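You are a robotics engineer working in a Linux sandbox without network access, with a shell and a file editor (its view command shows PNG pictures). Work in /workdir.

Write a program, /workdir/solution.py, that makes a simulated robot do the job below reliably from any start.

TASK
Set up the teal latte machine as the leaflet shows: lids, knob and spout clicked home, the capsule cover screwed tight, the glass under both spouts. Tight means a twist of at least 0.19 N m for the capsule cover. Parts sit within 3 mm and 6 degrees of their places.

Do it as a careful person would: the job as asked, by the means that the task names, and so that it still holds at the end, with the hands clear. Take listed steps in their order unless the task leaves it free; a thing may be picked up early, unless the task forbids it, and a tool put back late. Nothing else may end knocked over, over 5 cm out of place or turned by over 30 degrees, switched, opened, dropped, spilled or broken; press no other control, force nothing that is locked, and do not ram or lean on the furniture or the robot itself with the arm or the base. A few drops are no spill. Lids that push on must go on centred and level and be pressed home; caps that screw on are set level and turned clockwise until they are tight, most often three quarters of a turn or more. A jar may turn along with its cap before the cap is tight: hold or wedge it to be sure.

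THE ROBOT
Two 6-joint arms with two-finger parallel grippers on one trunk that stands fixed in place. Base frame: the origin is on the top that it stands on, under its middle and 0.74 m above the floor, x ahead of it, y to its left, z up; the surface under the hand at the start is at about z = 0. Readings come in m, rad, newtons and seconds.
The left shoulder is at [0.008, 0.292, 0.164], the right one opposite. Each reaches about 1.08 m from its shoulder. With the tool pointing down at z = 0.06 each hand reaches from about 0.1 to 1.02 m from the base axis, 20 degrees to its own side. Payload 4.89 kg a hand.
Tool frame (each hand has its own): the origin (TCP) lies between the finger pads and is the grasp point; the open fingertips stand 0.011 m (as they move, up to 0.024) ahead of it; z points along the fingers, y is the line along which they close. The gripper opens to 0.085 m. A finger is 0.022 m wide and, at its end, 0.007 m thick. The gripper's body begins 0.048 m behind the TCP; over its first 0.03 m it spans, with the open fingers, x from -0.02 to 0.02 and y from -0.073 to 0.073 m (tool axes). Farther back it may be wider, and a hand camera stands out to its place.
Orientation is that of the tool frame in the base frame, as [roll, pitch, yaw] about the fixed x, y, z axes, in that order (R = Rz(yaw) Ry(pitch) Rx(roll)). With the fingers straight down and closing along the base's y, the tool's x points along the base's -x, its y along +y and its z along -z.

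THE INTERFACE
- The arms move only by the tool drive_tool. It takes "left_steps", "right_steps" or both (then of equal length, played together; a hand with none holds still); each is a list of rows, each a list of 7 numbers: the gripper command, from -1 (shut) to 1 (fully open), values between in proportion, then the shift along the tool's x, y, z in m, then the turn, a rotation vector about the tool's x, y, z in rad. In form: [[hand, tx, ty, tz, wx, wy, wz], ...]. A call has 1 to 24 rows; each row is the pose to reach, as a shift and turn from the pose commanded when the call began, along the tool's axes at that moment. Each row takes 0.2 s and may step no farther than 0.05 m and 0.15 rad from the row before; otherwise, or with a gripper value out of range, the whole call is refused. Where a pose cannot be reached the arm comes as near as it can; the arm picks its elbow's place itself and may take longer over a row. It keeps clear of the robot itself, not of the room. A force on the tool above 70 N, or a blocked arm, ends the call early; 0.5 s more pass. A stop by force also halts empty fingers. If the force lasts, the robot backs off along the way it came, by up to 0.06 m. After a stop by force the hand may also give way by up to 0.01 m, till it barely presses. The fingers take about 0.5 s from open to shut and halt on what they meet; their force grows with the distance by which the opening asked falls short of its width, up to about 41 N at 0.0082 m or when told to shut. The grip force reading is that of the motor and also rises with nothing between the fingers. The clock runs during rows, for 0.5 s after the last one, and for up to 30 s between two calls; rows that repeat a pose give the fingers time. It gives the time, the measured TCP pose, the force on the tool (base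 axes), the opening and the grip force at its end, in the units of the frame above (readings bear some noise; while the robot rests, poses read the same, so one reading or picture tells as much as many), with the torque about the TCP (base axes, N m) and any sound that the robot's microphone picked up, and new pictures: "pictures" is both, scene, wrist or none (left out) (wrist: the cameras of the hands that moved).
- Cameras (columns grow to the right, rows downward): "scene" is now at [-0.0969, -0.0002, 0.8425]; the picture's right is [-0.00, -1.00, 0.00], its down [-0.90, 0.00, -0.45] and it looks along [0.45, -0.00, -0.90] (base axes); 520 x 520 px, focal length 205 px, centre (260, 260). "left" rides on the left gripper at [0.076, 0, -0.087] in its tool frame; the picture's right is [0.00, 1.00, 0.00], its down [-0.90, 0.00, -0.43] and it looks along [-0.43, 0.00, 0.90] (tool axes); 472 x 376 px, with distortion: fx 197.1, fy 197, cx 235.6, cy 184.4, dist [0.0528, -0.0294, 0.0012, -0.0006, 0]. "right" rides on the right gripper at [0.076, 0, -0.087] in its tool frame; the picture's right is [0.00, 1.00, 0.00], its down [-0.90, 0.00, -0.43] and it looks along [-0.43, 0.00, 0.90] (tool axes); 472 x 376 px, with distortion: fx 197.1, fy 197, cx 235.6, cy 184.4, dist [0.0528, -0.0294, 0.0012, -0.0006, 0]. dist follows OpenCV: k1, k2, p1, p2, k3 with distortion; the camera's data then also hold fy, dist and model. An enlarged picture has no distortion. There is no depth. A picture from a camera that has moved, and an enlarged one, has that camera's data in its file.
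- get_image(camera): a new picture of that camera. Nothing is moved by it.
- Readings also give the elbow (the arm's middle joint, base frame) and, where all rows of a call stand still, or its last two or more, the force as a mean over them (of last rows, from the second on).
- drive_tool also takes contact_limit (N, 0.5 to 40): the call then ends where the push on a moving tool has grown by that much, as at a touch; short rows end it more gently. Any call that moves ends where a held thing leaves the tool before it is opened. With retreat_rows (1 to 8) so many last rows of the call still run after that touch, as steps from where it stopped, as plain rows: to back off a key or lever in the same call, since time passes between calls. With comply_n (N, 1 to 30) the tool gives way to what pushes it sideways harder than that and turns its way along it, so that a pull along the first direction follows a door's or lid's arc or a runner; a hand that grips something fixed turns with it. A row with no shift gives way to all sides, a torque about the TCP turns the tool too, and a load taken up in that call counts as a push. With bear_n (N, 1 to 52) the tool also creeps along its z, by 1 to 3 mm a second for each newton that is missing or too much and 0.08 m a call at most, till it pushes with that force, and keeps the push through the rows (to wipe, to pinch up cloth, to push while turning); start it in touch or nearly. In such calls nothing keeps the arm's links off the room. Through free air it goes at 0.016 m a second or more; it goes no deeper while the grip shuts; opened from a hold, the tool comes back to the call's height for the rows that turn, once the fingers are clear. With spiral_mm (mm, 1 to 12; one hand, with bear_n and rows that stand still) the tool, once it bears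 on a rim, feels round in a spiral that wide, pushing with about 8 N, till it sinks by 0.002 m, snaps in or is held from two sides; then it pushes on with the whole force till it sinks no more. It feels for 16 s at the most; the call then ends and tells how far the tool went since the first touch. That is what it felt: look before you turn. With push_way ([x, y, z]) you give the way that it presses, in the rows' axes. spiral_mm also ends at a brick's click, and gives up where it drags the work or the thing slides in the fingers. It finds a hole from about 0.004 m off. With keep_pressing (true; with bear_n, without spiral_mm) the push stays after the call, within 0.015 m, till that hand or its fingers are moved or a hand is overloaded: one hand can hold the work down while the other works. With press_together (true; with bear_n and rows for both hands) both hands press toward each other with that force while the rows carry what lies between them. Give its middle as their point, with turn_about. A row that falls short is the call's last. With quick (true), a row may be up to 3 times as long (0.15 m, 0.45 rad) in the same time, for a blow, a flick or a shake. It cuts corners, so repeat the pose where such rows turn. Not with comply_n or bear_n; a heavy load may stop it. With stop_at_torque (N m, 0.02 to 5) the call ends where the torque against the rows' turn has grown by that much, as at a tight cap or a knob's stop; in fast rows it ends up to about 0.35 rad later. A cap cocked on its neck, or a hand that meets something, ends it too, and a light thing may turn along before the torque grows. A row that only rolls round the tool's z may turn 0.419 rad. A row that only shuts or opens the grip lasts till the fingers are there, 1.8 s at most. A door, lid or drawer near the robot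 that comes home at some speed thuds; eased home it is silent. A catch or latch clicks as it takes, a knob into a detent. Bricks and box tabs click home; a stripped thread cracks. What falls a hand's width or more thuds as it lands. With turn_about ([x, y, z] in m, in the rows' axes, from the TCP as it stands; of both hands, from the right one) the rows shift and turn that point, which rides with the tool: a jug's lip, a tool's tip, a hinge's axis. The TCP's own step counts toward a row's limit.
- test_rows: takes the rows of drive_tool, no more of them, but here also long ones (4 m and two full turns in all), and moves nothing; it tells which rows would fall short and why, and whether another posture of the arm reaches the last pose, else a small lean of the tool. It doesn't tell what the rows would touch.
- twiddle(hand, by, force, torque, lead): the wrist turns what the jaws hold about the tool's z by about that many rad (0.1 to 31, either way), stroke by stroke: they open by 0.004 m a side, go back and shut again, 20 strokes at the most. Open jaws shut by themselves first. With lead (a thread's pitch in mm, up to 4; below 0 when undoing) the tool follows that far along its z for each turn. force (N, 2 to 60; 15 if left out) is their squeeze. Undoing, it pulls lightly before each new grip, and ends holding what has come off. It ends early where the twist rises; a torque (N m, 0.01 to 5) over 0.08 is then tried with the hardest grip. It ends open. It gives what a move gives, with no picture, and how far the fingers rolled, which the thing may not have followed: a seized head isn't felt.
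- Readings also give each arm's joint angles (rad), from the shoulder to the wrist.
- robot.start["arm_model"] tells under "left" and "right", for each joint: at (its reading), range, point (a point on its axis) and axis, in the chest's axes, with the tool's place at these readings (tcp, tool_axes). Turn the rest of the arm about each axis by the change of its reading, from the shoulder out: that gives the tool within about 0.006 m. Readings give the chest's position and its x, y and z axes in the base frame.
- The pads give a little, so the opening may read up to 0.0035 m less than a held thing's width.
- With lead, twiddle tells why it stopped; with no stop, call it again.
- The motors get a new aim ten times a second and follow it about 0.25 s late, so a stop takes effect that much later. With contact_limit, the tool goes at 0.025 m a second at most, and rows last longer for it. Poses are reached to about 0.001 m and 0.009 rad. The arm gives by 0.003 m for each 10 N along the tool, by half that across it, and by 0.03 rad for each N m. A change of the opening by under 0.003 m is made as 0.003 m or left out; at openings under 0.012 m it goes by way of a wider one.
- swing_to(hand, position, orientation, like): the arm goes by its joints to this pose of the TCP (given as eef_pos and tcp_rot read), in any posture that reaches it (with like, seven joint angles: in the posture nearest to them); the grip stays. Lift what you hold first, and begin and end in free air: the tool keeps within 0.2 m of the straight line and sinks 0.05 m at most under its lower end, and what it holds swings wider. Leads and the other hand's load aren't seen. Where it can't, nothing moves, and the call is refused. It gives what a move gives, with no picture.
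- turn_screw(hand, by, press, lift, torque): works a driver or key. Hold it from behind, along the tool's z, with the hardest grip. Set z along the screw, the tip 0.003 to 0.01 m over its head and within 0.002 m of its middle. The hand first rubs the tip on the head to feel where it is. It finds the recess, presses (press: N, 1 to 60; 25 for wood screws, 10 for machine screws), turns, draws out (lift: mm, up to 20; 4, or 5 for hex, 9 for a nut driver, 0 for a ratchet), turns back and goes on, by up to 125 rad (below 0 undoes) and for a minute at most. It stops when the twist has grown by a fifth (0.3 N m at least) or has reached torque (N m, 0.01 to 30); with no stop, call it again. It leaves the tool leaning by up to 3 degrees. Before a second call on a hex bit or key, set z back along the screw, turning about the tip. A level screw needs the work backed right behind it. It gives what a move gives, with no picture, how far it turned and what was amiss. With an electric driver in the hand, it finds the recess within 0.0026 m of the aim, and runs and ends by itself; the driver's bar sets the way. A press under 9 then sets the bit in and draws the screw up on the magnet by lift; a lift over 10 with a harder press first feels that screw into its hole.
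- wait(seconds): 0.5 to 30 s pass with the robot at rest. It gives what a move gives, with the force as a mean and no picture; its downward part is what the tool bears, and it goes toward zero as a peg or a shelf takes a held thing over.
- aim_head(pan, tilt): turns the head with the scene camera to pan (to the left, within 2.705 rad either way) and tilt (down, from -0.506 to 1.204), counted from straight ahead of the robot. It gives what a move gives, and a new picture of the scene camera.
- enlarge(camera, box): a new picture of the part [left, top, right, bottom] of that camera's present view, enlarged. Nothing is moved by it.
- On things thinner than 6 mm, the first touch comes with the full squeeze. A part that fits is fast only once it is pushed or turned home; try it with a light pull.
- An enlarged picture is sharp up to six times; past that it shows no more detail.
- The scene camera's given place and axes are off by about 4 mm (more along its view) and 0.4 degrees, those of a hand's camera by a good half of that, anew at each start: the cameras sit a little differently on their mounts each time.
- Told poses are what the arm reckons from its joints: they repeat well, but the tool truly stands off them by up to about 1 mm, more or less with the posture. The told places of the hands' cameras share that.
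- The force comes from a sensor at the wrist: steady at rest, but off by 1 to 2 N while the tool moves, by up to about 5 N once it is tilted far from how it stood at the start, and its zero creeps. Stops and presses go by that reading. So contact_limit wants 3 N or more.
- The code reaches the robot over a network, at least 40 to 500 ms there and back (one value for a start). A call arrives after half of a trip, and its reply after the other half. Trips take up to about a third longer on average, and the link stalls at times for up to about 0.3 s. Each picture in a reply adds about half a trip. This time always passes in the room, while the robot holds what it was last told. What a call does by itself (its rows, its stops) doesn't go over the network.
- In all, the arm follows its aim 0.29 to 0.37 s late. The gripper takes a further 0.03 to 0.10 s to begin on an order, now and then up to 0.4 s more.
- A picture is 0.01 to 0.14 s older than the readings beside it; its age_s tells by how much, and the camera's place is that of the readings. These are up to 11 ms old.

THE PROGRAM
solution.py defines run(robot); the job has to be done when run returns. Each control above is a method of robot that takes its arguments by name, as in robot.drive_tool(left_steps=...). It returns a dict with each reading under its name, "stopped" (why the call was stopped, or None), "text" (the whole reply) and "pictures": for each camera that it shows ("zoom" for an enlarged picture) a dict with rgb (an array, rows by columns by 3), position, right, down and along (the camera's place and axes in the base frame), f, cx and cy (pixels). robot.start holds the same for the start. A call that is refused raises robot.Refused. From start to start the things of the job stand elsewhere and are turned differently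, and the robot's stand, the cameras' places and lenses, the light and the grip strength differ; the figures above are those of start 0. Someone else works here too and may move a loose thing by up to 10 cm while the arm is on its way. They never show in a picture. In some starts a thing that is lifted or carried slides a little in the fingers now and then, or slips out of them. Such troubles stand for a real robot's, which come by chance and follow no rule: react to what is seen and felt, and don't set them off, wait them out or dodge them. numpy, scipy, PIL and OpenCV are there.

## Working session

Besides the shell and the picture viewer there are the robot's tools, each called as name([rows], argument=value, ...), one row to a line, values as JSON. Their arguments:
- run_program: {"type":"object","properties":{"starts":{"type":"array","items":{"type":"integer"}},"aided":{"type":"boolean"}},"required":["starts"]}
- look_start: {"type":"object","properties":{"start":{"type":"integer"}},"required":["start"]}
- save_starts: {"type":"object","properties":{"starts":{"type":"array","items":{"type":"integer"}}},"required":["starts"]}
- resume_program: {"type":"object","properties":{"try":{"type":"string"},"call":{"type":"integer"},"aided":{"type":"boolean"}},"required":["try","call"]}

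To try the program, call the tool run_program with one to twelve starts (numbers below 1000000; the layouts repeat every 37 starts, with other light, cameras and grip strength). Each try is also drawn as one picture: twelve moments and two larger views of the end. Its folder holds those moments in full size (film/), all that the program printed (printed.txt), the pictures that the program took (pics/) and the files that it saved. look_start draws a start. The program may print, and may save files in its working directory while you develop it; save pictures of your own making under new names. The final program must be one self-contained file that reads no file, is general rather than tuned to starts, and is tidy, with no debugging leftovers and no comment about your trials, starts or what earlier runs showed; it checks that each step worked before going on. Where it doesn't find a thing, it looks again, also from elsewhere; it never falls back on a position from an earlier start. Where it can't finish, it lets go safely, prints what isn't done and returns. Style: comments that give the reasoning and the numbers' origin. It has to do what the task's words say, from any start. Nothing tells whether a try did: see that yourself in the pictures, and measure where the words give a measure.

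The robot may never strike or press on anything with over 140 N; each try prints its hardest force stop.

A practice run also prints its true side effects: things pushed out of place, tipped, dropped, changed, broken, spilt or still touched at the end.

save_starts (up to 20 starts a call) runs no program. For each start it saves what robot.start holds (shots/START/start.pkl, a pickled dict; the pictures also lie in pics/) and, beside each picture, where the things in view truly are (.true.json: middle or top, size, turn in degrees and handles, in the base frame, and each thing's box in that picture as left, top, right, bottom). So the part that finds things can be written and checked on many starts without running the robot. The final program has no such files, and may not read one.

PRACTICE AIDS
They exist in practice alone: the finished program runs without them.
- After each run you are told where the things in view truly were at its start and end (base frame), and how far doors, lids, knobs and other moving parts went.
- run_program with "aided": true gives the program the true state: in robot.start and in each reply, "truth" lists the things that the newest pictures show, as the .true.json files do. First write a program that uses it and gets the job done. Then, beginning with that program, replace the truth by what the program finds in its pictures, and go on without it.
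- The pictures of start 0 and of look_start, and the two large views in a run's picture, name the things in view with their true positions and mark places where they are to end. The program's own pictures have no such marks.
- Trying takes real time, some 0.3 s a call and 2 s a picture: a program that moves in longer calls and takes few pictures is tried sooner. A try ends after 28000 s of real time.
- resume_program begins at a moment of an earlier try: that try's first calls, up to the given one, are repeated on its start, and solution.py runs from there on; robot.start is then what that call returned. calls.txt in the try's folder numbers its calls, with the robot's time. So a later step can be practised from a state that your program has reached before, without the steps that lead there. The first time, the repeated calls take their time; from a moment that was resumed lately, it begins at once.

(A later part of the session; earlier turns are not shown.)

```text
#285 Trouble: the left hand was stopped: stopped in row 4 (left hand): the force on the tool passed its limit at 99 N (the readings are from after the stop); the commanded pose is now the measured one.
#293 Trouble: the left hand was stopped: stopped in row 4 (left hand): the force on the tool passed its limit at 106 N (the readings are from after the stop); the commanded pose is now the measured one.
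#301 Trouble: the left hand was stopped: stopped in row 4 (left hand): the force on the tool passed its limit at 85 N (the readings are from after the stop); the commanded pose is now the measured one.
#309 Trouble: the left hand was stopped: stopped in row 4 (left hand): the force on the tool passed its limit at 92 N (the readings are from after the stop); the commanded pose is now the measured one.
#309 Giving up: the tank lid could not be fitted.
#310 Trouble: the left hand was stopped: stopped in row 4 (left hand): the force on the tool passed its limit at 85 N (the readings are from after the stop); the commanded pose is now the measured one.
#311 Not fitted: tank lid, capsule, capsule cover, milk container, frothing lid, suction tube, froth knob, milk spout, glass.
off: 10
calls 312 time 494 cpu 64

start 77: the program ran to its end; ended at 2167 s after 887 calls; force stops 0; side effects: lm head is still touched; picture: runs/013_start77/film.png
truly, at the start (base frame, m): teal latte machine middle [0.373, 0.084, 0.092], turned -93.0 degrees; small drip tray middle [0.455, 0.301, 0.012], turned -48.0 degrees; drip grid middle [0.202, 0.177, 0.007], turned -137.0 degrees; tall water tank middle [0.545, 0.469, 0.07], turned 26.0 degrees; purple coffee capsule middle [0.085, 0.22, 0.013], turned 44.0 degrees; short milk container middle [0.518, -0.206, 0.048], turned -8.0 degrees; suction tube middle [0.259, -0.204, 0.069], turned -120.0 degrees; latte glass middle [0.378, 0.516, 0.038], turned -31.0 degrees; water tank lid middle [0.365, 0.408, 0.013], turned -94.0 degrees; capsule cover middle [0.313, 0.308, 0.023], turned 151.0 degrees; frothing lid middle [0.386, -0.233, 0.015], turned 95.0 degrees; froth knob middle [0.402, -0.15, 0.011], turned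 -21.0 degrees; milk spout middle [0.295, -0.141, 0.038], turned -120.0 degrees; leaflet middle [0.624, 0.08, 0.233], turned -90.0 degrees; drying block middle [0.282, -0.163, 0.018], turned -120.0 degrees; letter d middle [0.443, -0.396, 0.038], turned -90.0 degrees
truly, at the end (base frame, m): teal latte machine middle [0.373, 0.083, 0.092], turned -93.0 degrees; small drip tray middle [0.328, 0.083, 0.02], turned -93.0 degrees; drip grid middle [0.328, 0.083, 0.033], turned -93.0 degrees; tall water tank middle [0.389, 0.173, 0.085], turned -93.0 degrees; short milk container middle [0.068, 0.195, 0.027], turned -179.0 degrees; suction tube middle [0.259, -0.204, 0.069], turned -120.0 degrees; latte glass middle [0.378, 0.516, 0.038], turned -31.0 degrees; water tank lid middle [0.377, 0.173, 0.162], turned 87.0 degrees; capsule cover middle [0.398, 0.079, 0.198], turned -45.0 degrees; frothing lid middle [0.177, -0.342, 0.258], turned -134.0 degrees; froth knob middle [0.402, -0.15, 0.011], turned -21.0 degrees; milk spout middle [0.295, -0.141, 0.038], turned -120.0 degrees; letter h middle [0.387, -0.396, 0.038], turned -90.0 degrees; drying block middle [0.282, -0.163, 0.018], turned -120.0 degrees; letter i middle [0.387, -0.442, 0.038], turned -90.0 degrees; leaflet middle [0.624, 0.08, 0.233], turned -90.0 degrees
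#73 TRUTH MOVED small drip tray [0.303, 0.085, 0.02] -> [0.328, 0.084, 0.02] tilt 0
#261 TRUTH MOVED frothing lid [0.386, -0.233, 0.015] -> [0.444, -0.208, 0.015] tilt 0
#262 TRUTH MOVED frothing lid [0.444, -0.208, 0.015] -> [0.475, -0.195, 0.015] tilt 0
#263 Trouble: the frothing lid does not show where it was.
#302 Trouble: the left hand fell short of its goal.
#319 Trouble: the left hand fell short of its goal.
#327 TRUTH MOVED frothing lid [0.359, 0.359, 0.038] -> [0.357, 0.323, 0.015] tilt 0
#351 Trouble: the milk container does not show where it was.
#413 Trouble: the machine is nowhere to be seen.
#472 Trouble: the machine is nowhere to be seen.
#531 Trouble: the machine is nowhere to be seen.
#590 Trouble: the machine is nowhere to be seen.
#649 Trouble: the machine is nowhere to be seen.
#708 Trouble: the machine is nowhere to be seen.
#767 Trouble: the machine is nowhere to be seen.
#826 Trouble: the machine is nowhere to be seen.
#886 Trouble: the machine is nowhere to be seen.
#886 Giving up: the frothing lid could not be fitted.
^
  File "solution.py", line 2113, in g
    try: return f(self,*a,**k)
                ~^^^^^^^^^^^^^
  File "solution.py", line 1991, in wind_up
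    if hand.load and (spot := self.parking(hand)) is not None:
                              ~~~~~~~~~~~~^^^^^^
  File "solution.py", line 1498, in parking
    for spot in self.spots(part, hand.load_pose):
                ~~~~~~~~~~^^^^^^^^^^^^^^^^^^^^^^
  File "solution.py", line 1474, in spots
    u, v = apply(inv(self.places[MACHINE]), points)[:, :2].T
                     ~~~~~~~~~~~^^^^^^^^^
KeyError: <<run_path>.Thing object at 0x7f3dae6c92b0>

off: 8
calls 887 time 2165 cpu 344

start 78: the program ran to its end; ended at 695 s after 421 calls; force stops 6, the hardest at 114 N; side effects: lm tank lid is still touched; picture: runs/013_start78/film.png
truly, at the start (base frame, m): teal latte machine middle [0.345, 0.083, 0.092], turned -90.0 degrees; small drip tray middle [0.381, 0.349, 0.012], turned -28.0 degrees; drip grid middle [0.053, 0.105, 0.007], turned -126.0 degrees; tall water tank middle [0.543, 0.41, 0.07], turned 28.0 degrees; purple coffee capsule middle [0.199, 0.117, 0.013], turned 127.0 degrees; short milk container middle [0.475, -0.208, 0.048], turned -56.0 degrees; suction tube middle [0.227, -0.209, 0.069], turned -98.0 degrees; latte glass middle [0.3, 0.54, 0.038], turned -78.0 degrees; water tank lid middle [0.073, 0.29, 0.013], turned 126.0 degrees; capsule cover middle [0.192, 0.01, 0.023], turned -81.0 degrees; frothing lid middle [0.332, -0.194, 0.015], turned 44.0 degrees; froth knob middle [0.205, -0.054, 0.011], turned 100.0 degrees; milk spout middle [0.237, -0.137, 0.038], turned -98.0 degrees; leaflet middle [0.568, 0.074, 0.233], turned -91.0 degrees; letter d middle [0.393, -0.396, 0.038], turned -90.0 degrees; letter h middle [0.337, -0.396, 0.038], turned -90.0 degrees
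truly, at the end (base frame, m): teal latte machine middle [0.345, 0.083, 0.092], turned -90.0 degrees; small drip tray middle [0.299, 0.08, 0.02], turned 90.0 degrees; drip grid middle [0.299, 0.08, 0.033], turned 90.0 degrees; tall water tank middle [0.374, 0.377, 0.07], turned -89.0 degrees; purple coffee capsule middle [0.199, 0.117, 0.013], turned 127.0 degrees; short milk container middle [0.475, -0.208, 0.048], turned -56.0 degrees; latte glass middle [0.3, 0.54, 0.038], turned -78.0 degrees; water tank lid middle [0.373, 0.377, 0.147], turned -89.0 degrees; capsule cover middle [0.192, 0.01, 0.023], turned -81.0 degrees; frothing lid middle [0.332, -0.194, 0.015], turned 44.0 degrees; froth knob middle [0.205, -0.054, 0.011], turned 100.0 degrees; milk spout middle [0.237, -0.137, 0.038], turned -98.0 degrees; leaflet middle [0.568, 0.074, 0.233], turned -91.0 degrees
#85 TRUTH MOVED small drip tray [0.277, 0.08, 0.02] -> [0.3, 0.08, 0.02] tilt 0
#230 Trouble: the left hand fell short of its goal.
#252 Trouble: the left hand fell short of its goal.
#296 Trouble: the right hand fell short of its goal.
#319 Trouble: the right hand fell short of its goal.
#362 Trouble: the right hand fell short of its goal.
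#385 Trouble: the right hand fell short of its goal.
#395 Trouble: the right hand was stopped: stopped in row 11 (right hand): the force on the tool passed its limit at 106 N (the readings are from after the stop); the commanded pose is now the measured one.
#401 Trouble: the right hand was stopped: stopped in row 5 (right hand): the force on the tool passed its limit at 83 N (the readings are from after the stop); the commanded pose is now the measured one.
#407 Trouble: the right hand was stopped: stopped in row 5 (right hand): the force on the tool passed its limit at 114 N (the readings are from after the stop); the commanded pose is now the measured one.
#413 Trouble: the right hand was stopped: stopped in row 4 (right hand): the force on the tool passed its limit at 113 N (the readings are from after the stop); the commanded pose is now the measured one.
#419 Trouble: the right hand was stopped: stopped in row 4 (right hand): the force on the tool passed its limit at 114 N (the readings are from after the stop); the commanded pose is now the measured one.
#419 Giving up: the tank lid could not be fitted.
#420 Trouble: the right hand was stopped: stopped in row 4 (right hand): the force on the tool passed its limit at 107 N (the readings are from after the stop); the commanded pose is now the measured one.
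#420 Not fitted: tank lid, capsule, capsule cover, milk container, frothing lid, suction tube, froth knob, milk spout, glass.
off: 10
calls 421 time 695 cpu 94

start 79: the program ran to its end; ended at 393 s after 281 calls; force stops 13, the hardest at 129 N; side effects: lm tank lid is still touched; picture: runs/013_start79/film.png
truly, at the start (base frame, m): teal latte machine middle [0.407, 0.072, 0.092], turned -87.0 degrees; small drip tray middle [0.209, 0.085, 0.012], turned 105.0 degrees; drip grid middle [0.217, -0.019, 0.007], turned -70.0 degrees; tall water tank middle [0.49, 0.337, 0.07], turned 102.0 degrees; purple coffee capsule middle [0.263, -0.261, 0.013], turned -55.0 degrees; short milk container middle [0.435, -0.127, 0.048], turned 0.0 degrees; suction tube middle [0.381, -0.293, 0.069], turned -71.0 degrees; latte glass middle [0.136, 0.315, 0.038], turned -4.0 degrees; water tank lid middle [0.315, 0.303, 0.013], turned -174.0 degrees; capsule cover middle [0.149, 0.175, 0.023], turned 159.0 degrees; frothing lid middle [0.157, -0.109, 0.015], turned -13.0 degrees; froth knob middle [0.282, -0.139, 0.011], turned -66.0 degrees; milk spout middle [0.358, -0.224, 0.038], turned -71.0 degrees; leaflet middle [0.624, 0.03, 0.233], turned -90.0 degrees; letter d middle [0.443, -0.446, 0.038], turned -90.0 degrees; letter e middle [0.443, -0.492, 0.038], turned -90.0 degrees
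truly, at the end (base frame, m): teal latte machine middle [0.407, 0.072, 0.092], turned -87.0 degrees; small drip tray middle [0.362, 0.067, 0.02], turned -87.0 degrees; drip grid middle [0.362, 0.067, 0.033], turned -87.0 degrees; tall water tank middle [0.483, 0.351, 0.07], turned 97.0 degrees; purple coffee capsule middle [0.263, -0.261, 0.013], turned -55.0 degrees; short milk container middle [0.435, -0.127, 0.048], turned 0.0 degrees; suction tube middle [0.381, -0.293, 0.069], turned -71.0 degrees; water tank lid middle [0.482, 0.351, 0.147], turned 97.0 degrees; capsule cover middle [0.149, 0.175, 0.023], turned 159.0 degrees; frothing lid middle [0.157, -0.109, 0.015], turned -13.0 degrees; froth knob middle [0.282, -0.139, 0.011], turned -66.0 degrees; milk spout middle [0.358, -0.224, 0.038], turned -71.0 degrees; leaflet middle [0.624, 0.03, 0.233], turned -90.0 degrees; drying block middle [0.366, -0.249, 0.018], turned -71.0 degrees; letter d middle [0.443, -0.446, 0.038], turned -90.0 degrees; letter h middle [0.387, -0.446, 0.038], turned -90.0 degrees
rom after the stop); the commanded pose is now the measured one.
#205 Trouble: the left hand was stopped: stopped in row 4 (left hand): the force on the tool passed its limit at 84 N (the readings are from after the stop); the commanded pose is now the measured one.
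#214 Trouble: the left hand was stopped: stopped in row 4 (left hand): the force on the tool passed its limit at 84 N (the readings are from after the stop); the commanded pose is now the measured one.
#222 Trouble: the left hand was stopped: stopped in row 4 (left hand): the force on the tool passed its limit at 111 N (the readings are from after the stop); the commanded pose is now the measured one.
#230 Trouble: the left hand was stopped: stopped in row 4 (left hand): the force on the tool passed its limit at 84 N (the readings are from after the stop); the commanded pose is now the measured one.
#238 Trouble: the left hand was stopped: stopped in row 4 (left hand): the force on the tool passed its limit at 85 N (the readings are from after the stop); the commanded pose is now the measured one.
#246 Trouble: the left hand was stopped: stopped in row 4 (left hand): the force on the tool passed its limit at 104 N (the readings are from after the stop); the commanded pose is now the measured one.
#254 Trouble: the left hand was stopped: stopped in row 4 (left hand): the force on the tool passed its limit at 101 N (the readings are from after the stop); the commanded pose is now the measured one.
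#262 Trouble: the left hand was stopped: stopped in row 4 (left hand): the force on the tool passed its limit at 92 N (the readings are from after the stop); the commanded pose is now the measured one.
#270 Trouble: the left hand was stopped: stopped in row 4 (left hand): the force on the tool passed its limit at 96 N (the readings are from after the stop); the commanded pose is now the measured one.
#278 Trouble: the left hand was stopped: stopped in row 4 (left hand): the force on the tool passed its limit at 86 N (the readings are from after the stop); the commanded pose is now the measured one.
#278 Giving up: the tank lid could not be fitted.
#279 Trouble: the left hand was stopped: stopped in row 4 (left hand): the force on the tool passed its limit at 85 N (the readings are from after the stop); the commanded pose is now the measured one.
#280 Not fitted: tank lid, capsule, capsule cover, milk container, frothing lid, suction tube, froth knob, milk spout, glass.
off: 10
calls 281 time 392 cpu 56

start 80: the program ran to its end; ended at 441 s after 309 calls; force stops 13, the hardest at 116 N; side effects: lm tank lid is still touched; picture: runs/013_start80/film.png
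truly, at the start (base frame, m): teal latte machine middle [0.395, 0.083, 0.092], turned -90.0 degrees; small drip tray middle [0.231, 0.304, 0.012], turned 171.0 degrees; drip grid middle [0.216, 0.191, 0.007], turned -106.0 degrees; tall water tank middle [0.4, 0.317, 0.07], turned 168.0 degrees; purple coffee capsule middle [0.206, -0.183, 0.013], turned 61.0 degrees; short milk container middle [0.438, -0.155, 0.048], turned 18.0 degrees; suction tube middle [0.308, -0.223, 0.069], turned -81.0 degrees; latte glass middle [0.239, 0.1, 0.038], turned 100.0 degrees; water tank lid middle [0.476, 0.439, 0.013], turned 4.0 degrees; capsule cover middle [0.154, 0.083, 0.023], turned 56.0 degrees; frothing lid middle [0.156, -0.03, 0.015], turned 43.0 degrees; froth knob middle [0.376, -0.26, 0.011], turned 161.0 degrees; milk spout middle [0.297, -0.151, 0.038], turned -81.0 degrees; leaflet middle [0.624, 0.08, 0.233], turned -90.0 degrees; drying block middle [0.301, -0.177, 0.018], turned -81.0 degrees; letter d middle [0.443, -0.396, 0.038], turned -90.0 degrees
truly, at the end (base frame, m): teal latte machine middle [0.395, 0.083, 0.092], turned -90.0 degrees; small drip tray middle [0.349, 0.08, 0.02], turned 90.0 degrees; drip grid middle [0.349, 0.081, 0.033], turned -90.0 degrees; tall water tank middle [0.448, 0.371, 0.07], turned 93.0 degrees; purple coffee capsule middle [0.206, -0.183, 0.013], turned 61.0 degrees; short milk container middle [0.438, -0.155, 0.048], turned 18.0 degrees; suction tube middle [0.308, -0.223, 0.069], turned -81.0 degrees; latte glass middle [0.523, -0.257, 0.038], turned -110.0 degrees; water tank lid middle [0.447, 0.371, 0.147], turned -86.0 degrees; capsule cover middle [0.154, 0.083, 0.023], turned 56.0 degrees; frothing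 lid middle [0.156, -0.03, 0.015], turned 43.0 degrees; froth knob middle [0.376, -0.26, 0.011], turned 161.0 degrees; milk spout middle [0.297, -0.151, 0.038], turned -81.0 degrees; leaflet middle [0.624, 0.08, 0.233], turned -90.0 degrees; letter d middle [0.443, -0.396, 0.038], turned -90.0 degrees; letter h middle [0.387, -0.396, 0.038], turned -90.0 degrees
 after the stop); the commanded pose is now the measured one.
#234 Trouble: the left hand was stopped: stopped in row 4 (left hand): the force on the tool passed its limit at 116 N (the readings are from after the stop); the commanded pose is now the measured one.
#242 Trouble: the left hand was stopped: stopped in row 4 (left hand): the force on the tool passed its limit at 111 N (the readings are from after the stop); the commanded pose is now the measured one.
#250 Trouble: the left hand was stopped: stopped in row 4 (left hand): the force on the tool passed its limit at 109 N (the readings are from after the stop); the commanded pose is now the measured one.
#258 Trouble: the left hand was stopped: stopped in row 4 (left hand): the force on the tool passed its limit at 95 N (the readings are from after the stop); the commanded pose is now the measured one.
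#266 Trouble: the left hand was stopped: stopped in row 4 (left hand): the force on the tool passed its limit at 85 N (the readings are from after the stop); the commanded pose is now the measured one.
#274 Trouble: the left hand was stopped: stopped in row 4 (left hand): the force on the tool passed its limit at 106 N (the readings are from after the stop); the commanded pose is now the measured one.
#282 Trouble: the left hand was stopped: stopped in row 4 (left hand): the force on the tool passed its limit at 107 N (the readings are from after the stop); the commanded pose is now the measured one.
#290 Trouble: the left hand was stopped: stopped in row 4 (left hand): the force on the tool passed its limit at 84 N (the readings are from after the stop); the commanded pose is now the measured one.
#298 Trouble: the left hand was stopped: stopped in row 4 (left hand): the force on the tool passed its limit at 94 N (the readings are from after the stop); the commanded pose is now the measured one.
#306 Trouble: the left hand was stopped: stopped in row 4 (left hand): the force on the tool passed its limit at 104 N (the readings are from after the stop); the commanded pose is now the measured one.
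#306 Giving up: the tank lid could not be fitted.
#307 Trouble: the left hand was stopped: stopped in row 4 (left hand): the force on the tool passed its limit at 96 N (the readings are from after the stop); the commanded pose is now the measured one.
#308 Not fitted: tank lid, capsule, capsule cover, milk container, frothing lid, suction tube, froth knob, milk spout, glass.
off: 10
calls 309 time 441 cpu 75

start 81: the program ran to its end; ended at 535 s after 290 calls; force stops 0; side effects: lm tank lid is still touched; picture: runs/013_start81/film.png
truly, at the start (base frame, m): teal latte machine middle [0.385, 0.027, 0.092], turned -90.0 degrees; small drip tray middle [0.171, 0.298, 0.012], turned 87.0 degrees; drip grid middle [0.119, -0.094, 0.007], turned 123.0 degrees; tall water tank middle [0.512, 0.283, 0.07], turned -120.0 degrees; purple coffee capsule middle [0.438, -0.175, 0.013], turned 145.0 degrees; short milk container middle [0.307, -0.35, 0.048], turned 97.0 degrees; suction tube middle [0.271, -0.246, 0.069], turned -89.0 degrees; latte glass middle [0.371, 0.255, 0.038], turned 26.0 degrees; water tank lid middle [0.177, 0.109, 0.013], turned 177.0 degrees; capsule cover middle [0.21, 0.005, 0.023], turned -43.0 degrees; frothing lid middle [0.469, -0.316, 0.015], turned 134.0 degrees; froth knob middle [0.174, -0.201, 0.011], turned 72.0 degrees; milk spout middle [0.27, -0.173, 0.038], turned -89.0 degrees; leaflet middle [0.623, -0.024, 0.233], turned -88.0 degrees; letter d middle [0.443, -0.496, 0.038], turned -90.0 degrees
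truly, at the end (base frame, m): teal latte machine middle [0.385, 0.027, 0.092], turned -90.0 degrees; small drip tray middle [0.34, 0.024, 0.02], turned -90.0 degrees; drip grid middle [0.34, 0.025, 0.033], turned -90.0 degrees; tall water tank middle [0.523, -0.286, 0.318], turned 0.0 degrees; purple coffee capsule middle [0.438, -0.175, 0.013], turned 145.0 degrees; short milk container middle [0.307, -0.35, 0.048], turned 97.0 degrees; suction tube middle [0.271, -0.246, 0.069], turned -89.0 degrees; latte glass middle [0.371, 0.256, 0.038], turned 26.0 degrees; water tank lid middle [0.453, -0.286, 0.351], turned 180.0 degrees; capsule cover middle [0.21, 0.005, 0.023], turned -43.0 degrees; frothing lid middle [0.469, -0.316, 0.015], turned 134.0 degrees; froth knob middle [0.174, -0.201, 0.011], turned 72.0 degrees; milk spout middle [0.27, -0.173, 0.038], turned -89.0 degrees; leaflet middle [0.634, -0.024, 0.233], turned -87.0 degrees; letter d middle [0.443, -0.496, 0.038], turned -90.0 degrees; letter h middle [0.387, -0.496, 0.038], turned -90.0 degrees
#72 TRUTH MOVED small drip tray [0.317, 0.025, 0.02] -> [0.34, 0.025, 0.02] tilt 0
#174 Trouble: the right hand fell short of its goal.
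#185 Trouble: the water tank does not show where it was.
#195 TRUTH MOVED leaflet [0.623, -0.024, 0.233] -> [0.631, -0.024, 0.233] tilt 0
#195 Trouble: the right hand fell short of its goal.
#212 Trouble: the right hand fell short of its goal.
#223 Trouble: the tank lid does not sit in the fingers as it was taken.
#234 Trouble: the tank lid does not sit in the fingers as it was taken.
#244 Trouble: the tank lid does not sit in the fingers as it was taken.
#251 Trouble: the tank lid does not sit in the fingers as it was taken.
#257 Trouble: the tank lid does not sit in the fingers as it was taken.
#263 Trouble: the tank lid does not sit in the fingers as it was taken.
#269 Trouble: the tank lid does not sit in the fingers as it was taken.
#275 Trouble: the tank lid does not sit in the fingers as it was taken.
#281 Trouble: the tank lid does not sit in the fingers as it was taken.
#287 Trouble: the tank lid does not sit in the fingers as it was taken.
#287 Giving up: the tank lid could not be fitted.
#289 Not fitted: tank lid, capsule, capsule cover, milk container, frothing lid, suction tube, froth knob, milk spout, glass.
off: 10
calls 290 time 534 cpu 67

start 82: the program ran to its end; ended at 2397 s after 1039 calls; force stops 0; side effects: lm head is still touched; picture: runs/013_start82/film.png
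truly, at the start (base frame, m): teal latte machine middle [0.306, -0.015, 0.092], turned -88.0 degrees; small drip tray middle [0.204, 0.197, 0.012], turned -115.0 degrees; drip grid middle [0.402, 0.263, 0.007], turned -13.0 degrees; tall water tank middle [0.308, 0.213, 0.07], turned -75.0 degrees; purple coffee capsule middle [0.171, 0.033, 0.013], turned 124.0 degrees; short milk container middle [0.064, -0.163, 0.048], turned -138.0 degrees; suction tube middle [0.213, -0.319, 0.069], turned -84.0 degrees; latte glass middle [0.164, 0.296, 0.038], turned 147.0 degrees; water tank lid middle [0.388, 0.396, 0.013], turned -138.0 degrees; capsule cover middle [0.065, 0.089, 0.023], turned -151.0 degrees; frothing lid middle [0.32, -0.34, 0.015], turned -113.0 degrees; froth knob middle [0.429, -0.283, 0.011], turned 117.0 degrees; milk spout middle [0.206, -0.247, 0.038], turned -84.0 degrees; leaflet middle [0.519, -0.027, 0.233], turned -89.0 degrees
truly, at the end (base frame, m): teal latte machine middle [0.306, -0.015, 0.092], turned -88.0 degrees; small drip tray middle [0.26, -0.019, 0.02], turned -88.0 degrees; drip grid middle [0.26, -0.019, 0.033], turned 92.0 degrees; tall water tank middle [0.323, 0.075, 0.082], turned -88.0 degrees; short milk container middle [0.477, 0.286, 0.319], turned -180.0 degrees; suction tube middle [0.217, -0.321, 0.069], turned -84.0 degrees; latte glass middle [0.164, 0.296, 0.038], turned 147.0 degrees; water tank lid middle [0.323, 0.075, 0.159], turned 92.0 degrees; capsule cover middle [0.331, -0.018, 0.198], turned -36.0 degrees; frothing lid middle [0.445, 0.286, 0.366], turned 0.0 degrees; froth knob middle [0.429, -0.283, 0.011], turned 117.0 degrees; milk spout middle [0.206, -0.247, 0.038], turned -84.0 degrees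; leaflet middle [0.531, -0.021, 0.233], turned -91.0 degrees; letter d middle [0.343, -0.496, 0.038], turned -90.0 degrees; letter h middle [0.287, -0.496, 0.038], turned -90.0 degrees; drying block middle [0.209, -0.273, 0.018], turned -84.0 degrees
#104 TRUTH MOVED small drip tray [0.235, -0.021, 0.02] -> [0.261, -0.019, 0.02] tilt 0
#134 Trouble: the left hand was stopped: stopped in row 9 (left hand): the force on the tool changed by as much as was asked; the commanded pose now lies on the row's line, as far along as the tool got.
#380 Trouble: the left hand fell short of its goal.
#386 Trouble: the milk container does not show where it was.
#389 TRUTH MOVED leaflet [0.519, -0.027, 0.233] -> [0.531, -0.021, 0.233] tilt 0
#443 Trouble: the machine is nowhere to be seen.
#496 Trouble: the machine is nowhere to be seen.
#550 Trouble: the machine is nowhere to be seen.
#606 Trouble: the machine is nowhere to be seen.
#661 Trouble: the machine is nowhere to be seen.
#714 Trouble: the machine is nowhere to be seen.
#768 Trouble: the machine is nowhere to be seen.
#823 Trouble: the machine is nowhere to be seen.
#877 Trouble: the machine is nowhere to be seen.
#931 Trouble: the machine is nowhere to be seen.
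#985 Trouble: the machine is nowhere to be seen.
#1038 Trouble: the machine is nowhere to be seen.
#1038 Giving up: the frothing lid could not be fitted.
^
  File "solution.py", line 2113, in g
    try: return f(self,*a,**k)
                ~^^^^^^^^^^^^^
  File "solution.py", line 1991, in wind_up
    if hand.load and (spot := self.parking(hand)) is not None:
                              ~~~~~~~~~~~~^^^^^^
  File "solution.py", line 1498, in parking
    for spot in self.spots(part, hand.load_pose):
                ~~~~~~~~~~^^^^^^^^^^^^^^^^^^^^^^
  File "solution.py", line 1474, in spots
    u, v = apply(inv(self.places[MACHINE]), points)[:, :2].T
                     ~~~~~~~~~~~^^^^^^^^^
KeyError: <<run_path>.Thing object at 0x7f5a96ac12b0>

off: 6
calls 1039 time 2397 cpu 418

start 83: the program ran to its end; ended at 320 s after 279 calls; force stops 13, the hardest at 109 N; side effects: lm tank lid is still touched; picture: runs/013_start83/film.png
truly, at the start (base frame, m): teal latte machine middle [0.421, -0.066, 0.092], turned -90.0 degrees; small drip tray middle [0.142, 0.161, 0.012], turned -168.0 degrees; drip grid middle [0.252, -0.001, 0.007], turned -113.0 degrees; tall water tank middle [0.398, 0.177, 0.07], turned -93.0 degrees; purple coffee capsule middle [0.259, -0.126, 0.013], turned 157.0 degrees; short milk container middle [0.49, -0.362, 0.048], turned -57.0 degrees; suction tube middle [0.24, -0.307, 0.069], turned -106.0 degrees; latte glass middle [0.308, 0.164, 0.038], turned -48.0 degrees; water tank lid middle [0.533, 0.257, 0.013], turned 139.0 degrees; capsule cover middle [0.12, -0.108, 0.023], turned 82.0 degrees; frothing lid middle [0.355, -0.293, 0.015], turned 88.0 degrees; froth knob middle [0.141, -0.011, 0.011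], turned -64.0 degrees; milk spout middle [0.26, -0.237, 0.038], turned -106.0 degrees; leaflet middle [0.624, -0.07, 0.233], turned -90.0 degrees; letter d middle [0.443, -0.546, 0.038], turned -90.0 degrees; letter h middle [0.387, -0.546, 0.038], turned -90.0 degrees
truly, at the end (base frame, m): teal latte machine middle [0.421, -0.066, 0.092], turned -90.0 degrees; small drip tray middle [0.376, -0.068, 0.02], turned 90.0 degrees; drip grid middle [0.375, -0.069, 0.033], turned -90.0 degrees; tall water tank middle [0.456, 0.24, 0.07], turned -90.0 degrees; purple coffee capsule middle [0.259, -0.126, 0.013], turned 157.0 degrees; short milk container middle [0.49, -0.362, 0.048], turned -57.0 degrees; suction tube middle [0.24, -0.307, 0.069], turned -106.0 degrees; latte glass middle [0.308, 0.164, 0.038], turned -48.0 degrees; water tank lid middle [0.456, 0.239, 0.147], turned 90.0 degrees; capsule cover middle [0.12, -0.108, 0.023], turned 82.0 degrees; frothing lid middle [0.355, -0.293, 0.015], turned 88.0 degrees; froth knob middle [0.141, -0.011, 0.011], turned -64.0 degrees; milk spout middle [0.26, -0.237, 0.038], turned -106.0 degrees; leaflet middle [0.624, -0.07, 0.233], turned -90.0 degrees; drying block middle [0.253, -0.262, 0.018], turned -106.0 degrees; letter d middle [0.443, -0.546, 0.038], turned -90.0 degrees
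om after the stop); the commanded pose is now the measured one.
#196 Trouble: the left hand was stopped: stopped in row 4 (left hand): the force on the tool passed its limit at 102 N (the readings are from after the stop); the commanded pose is now the measured one.
#205 Trouble: the left hand was stopped: stopped in row 4 (left hand): the force on the tool passed its limit at 109 N (the readings are from after the stop); the commanded pose is now the measured one.
#214 Trouble: the left hand was stopped: stopped in row 4 (left hand): the force on the tool passed its limit at 85 N (the readings are from after the stop); the commanded pose is now the measured one.
#223 Trouble: the left hand was stopped: stopped in row 4 (left hand): the force on the tool passed its limit at 94 N (the readings are from after the stop); the commanded pose is now the measured one.
#232 Trouble: the left hand was stopped: stopped in row 4 (left hand): the force on the tool passed its limit at 104 N (the readings are from after the stop); the commanded pose is now the measured one.
#241 Trouble: the left hand was stopped: stopped in row 4 (left hand): the force on the tool passed its limit at 95 N (the readings are from after the stop); the commanded pose is now the measured one.
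#250 Trouble: the left hand was stopped: stopped in row 4 (left hand): the force on the tool passed its limit at 86 N (the readings are from after the stop); the commanded pose is now the measured one.
#259 Trouble: the left hand was stopped: stopped in row 4 (left hand): the force on the tool passed its limit at 86 N (the readings are from after the stop); the commanded pose is now the measured one.
#268 Trouble: the left hand was stopped: stopped in row 4 (left hand): the force on the tool passed its limit at 97 N (the readings are from after the stop); the commanded pose is now the measured one.
#277 Trouble: the left hand was stopped: stopped in row 4 (left hand): the force on the tool passed its limit at 107 N (the readings are from after the stop); the commanded pose is now the measured one.
#277 Giving up: the tank lid could not be fitted.
#278 Trouble: the left hand was stopped: stopped in row 4 (left hand): the force on the tool passed its limit at 96 N (the readings are from after the stop); the commanded pose is now the measured one.
#278 Not fitted: tank lid, capsule, capsule cover, milk container, frothing lid, suction tube, froth knob, milk spout, glass.
off: 10
calls 279 time 320 cpu 58

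start 84: the program ran to its end; ended at 638 s after 377 calls; force stops 1, the hardest at 78 N; side effects: lm jug is still touched; lm head is still touched; picture: runs/013_start84/film.png
truly, at the start (base frame, m): teal latte machine middle [0.351, -0.01, 0.092], turned -91.0 degrees; small drip tray middle [0.37, 0.405, 0.012], turned -63.0 degrees; drip grid middle [0.172, 0.292, 0.007], turned -68.0 degrees; tall water tank middle [0.41, 0.256, 0.07], turned -180.0 degrees; purple coffee capsule middle [0.188, 0.162, 0.013], turned -131.0 degrees; short milk container middle [0.125, -0.08, 0.048], turned 163.0 degrees; suction tube middle [0.204, -0.31, 0.069], turned -121.0 degrees; latte glass middle [0.152, 0.076, 0.038], turned 179.0 degrees; water tank lid middle [0.519, 0.377, 0.013], turned -40.0 degrees; capsule cover middle [0.296, 0.288, 0.023], turned -116.0 degrees; frothing lid middle [0.387, -0.345, 0.015], turned -177.0 degrees; froth knob middle [0.198, -0.17, 0.011], turned -64.0 degrees; milk spout middle [0.241, -0.248, 0.038], turned -121.0 degrees; leaflet middle [0.574, -0.02, 0.233], turned -90.0 degrees; letter d middle [0.393, -0.496, 0.038], turned -90.0 degrees; drying block middle [0.227, -0.27, 0.018], turned -121.0 degrees
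truly, at the end (base frame, m): teal latte machine middle [0.351, -0.011, 0.092], turned -91.0 degrees; small drip tray middle [0.305, -0.013, 0.02], turned -92.0 degrees; drip grid middle [0.304, -0.012, 0.033], turned 88.0 degrees; tall water tank middle [0.374, 0.079, 0.082], turned 89.0 degrees; short milk container middle [0.365, -0.314, 0.048], turned 89.0 degrees; suction tube middle [0.204, -0.31, 0.069], turned -121.0 degrees; latte glass middle [0.152, 0.076, 0.038], turned 179.0 degrees; water tank lid middle [0.374, 0.079, 0.159], turned -91.0 degrees; capsule cover middle [0.376, -0.014, 0.198], turned 52.0 degrees; frothing lid middle [0.365, -0.314, 0.104], turned -91.0 degrees; froth knob middle [0.198, -0.17, 0.011], turned -64.0 degrees; milk spout middle [0.241, -0.248, 0.038], turned -121.0 degrees; drying block middle [0.227, -0.27, 0.018], turned -121.0 degrees; letter h middle [0.337, -0.496, 0.038], turned -90.0 degrees; letter i middle [0.337, -0.542, 0.038], turned -90.0 degrees; letter rack middle [0.365, -0.565, 0.01], turned -90.0 degrees
#68 TRUTH MOVED small drip tray [0.282, -0.012, 0.02] -> [0.306, -0.012, 0.02] tilt 0
#155 Trouble: the tank lid has slipped out of the fingers.
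#316 Trouble: the right hand fell short of its goal.
#324 Trouble: the right hand was stopped: stopped in row 7 (right hand): the force on the tool changed by as much as was asked; the commanded pose now lies on the row's line, as far along as the tool got.
#329 Trouble: the right hand fell short of its goal.
#333 Trouble: the right hand fell short of its goal.
#337 Trouble: the right hand fell short of its goal.
#341 Trouble: the right hand fell short of its goal.
#345 Trouble: the right hand fell short of its goal.
#349 Trouble: the right hand was stopped: stopped in row 7 (right hand): the force on the tool passed its limit at 78 N (the readings are from after the stop); the commanded pose is now the measured one.
#353 Trouble: the right hand fell short of its goal.
#357 Trouble: the right hand fell short of its goal.
#361 Trouble: the right hand fell short of its goal.
#365 Trouble: the right hand fell short of its goal.
#369 Trouble: the right hand fell short of its goal.
#373 Trouble: the right hand fell short of its goal.
#373 Giving up: the frothing lid could not be fitted.
#375 Trouble: the right hand fell short of its goal.
#376 Not fitted: frothing lid, suction tube, froth knob, milk spout, glass.
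off: 6
calls 377 time 638 cpu 70

start 85: the program ran to its end; ended at 1949 s after 1015 calls; force stops 0; side effects: lm block tipped; picture: runs/013_start85/film.png
truly, at the start (base frame, m): teal latte machine middle [0.406, 0.102, 0.092], turned -87.0 degrees; small drip tray middle [0.428, 0.465, 0.012], turned 33.0 degrees; tall water tank middle [0.346, 0.341, 0.07], turned 44.0 degrees; purple coffee capsule middle [0.218, 0.012, 0.013], turned -8.0 degrees; short milk container middle [0.443, -0.108, 0.048], turned -90.0 degrees; suction tube middle [0.328, -0.203, 0.069], turned -81.0 degrees; latte glass middle [0.526, 0.413, 0.038], turned -59.0 degrees; capsule cover middle [0.263, 0.125, 0.023], turned -19.0 degrees; frothing lid middle [0.45, -0.252, 0.015], turned -29.0 degrees; froth knob middle [0.165, -0.026, 0.011], turned 173.0 degrees; milk spout middle [0.317, -0.132, 0.038], turned -81.0 degrees; letter d middle [0.443, -0.396, 0.038], turned -90.0 degrees; letter e middle [0.443, -0.442, 0.038], turned -90.0 degrees; leaflet middle [0.624, 0.08, 0.233], turned -90.0 degrees; letter h middle [0.387, -0.396, 0.038], turned -90.0 degrees; letter f middle [0.443, -0.488, 0.038], turned -90.0 degrees
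truly, at the end (base frame, m): teal latte machine middle [0.406, 0.102, 0.092], turned -87.0 degrees; small drip tray middle [0.361, 0.097, 0.02], turned 93.0 degrees; drip grid middle [0.361, 0.097, 0.033], turned 94.0 degrees; tall water tank middle [0.182, -0.265, 0.054], turned 93.0 degrees; purple coffee capsule middle [0.218, 0.012, 0.013], turned -8.0 degrees; short milk container middle [0.443, -0.108, 0.048], turned -90.0 degrees; suction tube middle [0.232, -0.217, 0.015], turned -74.0 degrees; latte glass middle [0.526, 0.413, 0.038], turned -59.0 degrees; water tank lid middle [0.178, -0.189, 0.067], turned -87.0 degrees; capsule cover middle [0.12, 0.14, 0.023], turned -71.0 degrees; frothing lid middle [0.45, -0.252, 0.015], turned -29.0 degrees; froth knob middle [0.165, -0.026, 0.011], turned 173.0 degrees; milk spout middle [0.248, -0.14, 0.006], turned -91.0 degrees; leaflet middle [0.639, 0.078, 0.233], turned -89.0 degrees; letter d middle [0.443, -0.396, 0.038], turned -90.0 degrees; letter h middle [0.387, -0.396, 0.038], turned -90.0 degrees
#106 TRUTH MOVED small drip tray [0.338, 0.095, 0.02] -> [0.361, 0.096, 0.02] tilt 0
#209 Trouble: the right hand fell short of its goal.
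#221 Trouble: the water tank does not show where it was.
#230 TRUTH MOVED leaflet [0.624, 0.08, 0.233] -> [0.639, 0.078, 0.233] tilt 0
#232 TRUTH MOVED suction tube [0.328, -0.203, 0.069] -> [0.232, -0.22, 0.015] tilt 96
#232 TRUTH MOVED milk spout [0.317, -0.132, 0.038] -> [0.248, -0.14, 0.006] tilt 90
#232 TRUTH MOVED drying block [0.321, -0.157, 0.018] -> [0.281, -0.16, 0.02] tilt 91
#234 TRUTH MOVED suction tube [0.232, -0.221, 0.015] -> [0.232, -0.217, 0.015] tilt 96
#243 TRUTH MOVED water tank lid [0.421, 0.195, 0.2] -> [0.178, -0.189, 0.067] tilt 80
#310 Trouble: the tank lid is nowhere to be seen.
#378 Trouble: the tank lid is nowhere to be seen.
#446 Trouble: the tank lid is nowhere to be seen.
#515 Trouble: the tank lid is nowhere to be seen.
#588 Trouble: the tank lid is nowhere to be seen.
#660 Trouble: the tank lid is nowhere to be seen.
#731 Trouble: the tank lid is nowhere to be seen.
#805 Trouble: the tank lid is nowhere to be seen.
#874 Trouble: the tank lid is nowhere to be seen.
#944 Trouble: the tank lid is nowhere to be seen.
#1013 Trouble: the tank lid is nowhere to be seen.
#1013 Giving up: the tank lid could not be fitted.
#1014 Not fitted: tank lid, capsule, capsule cover, milk container, frothing lid, suction tube, froth knob, milk spout, glass.
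off: 10
calls 1015 time 1949 cpu 311
```

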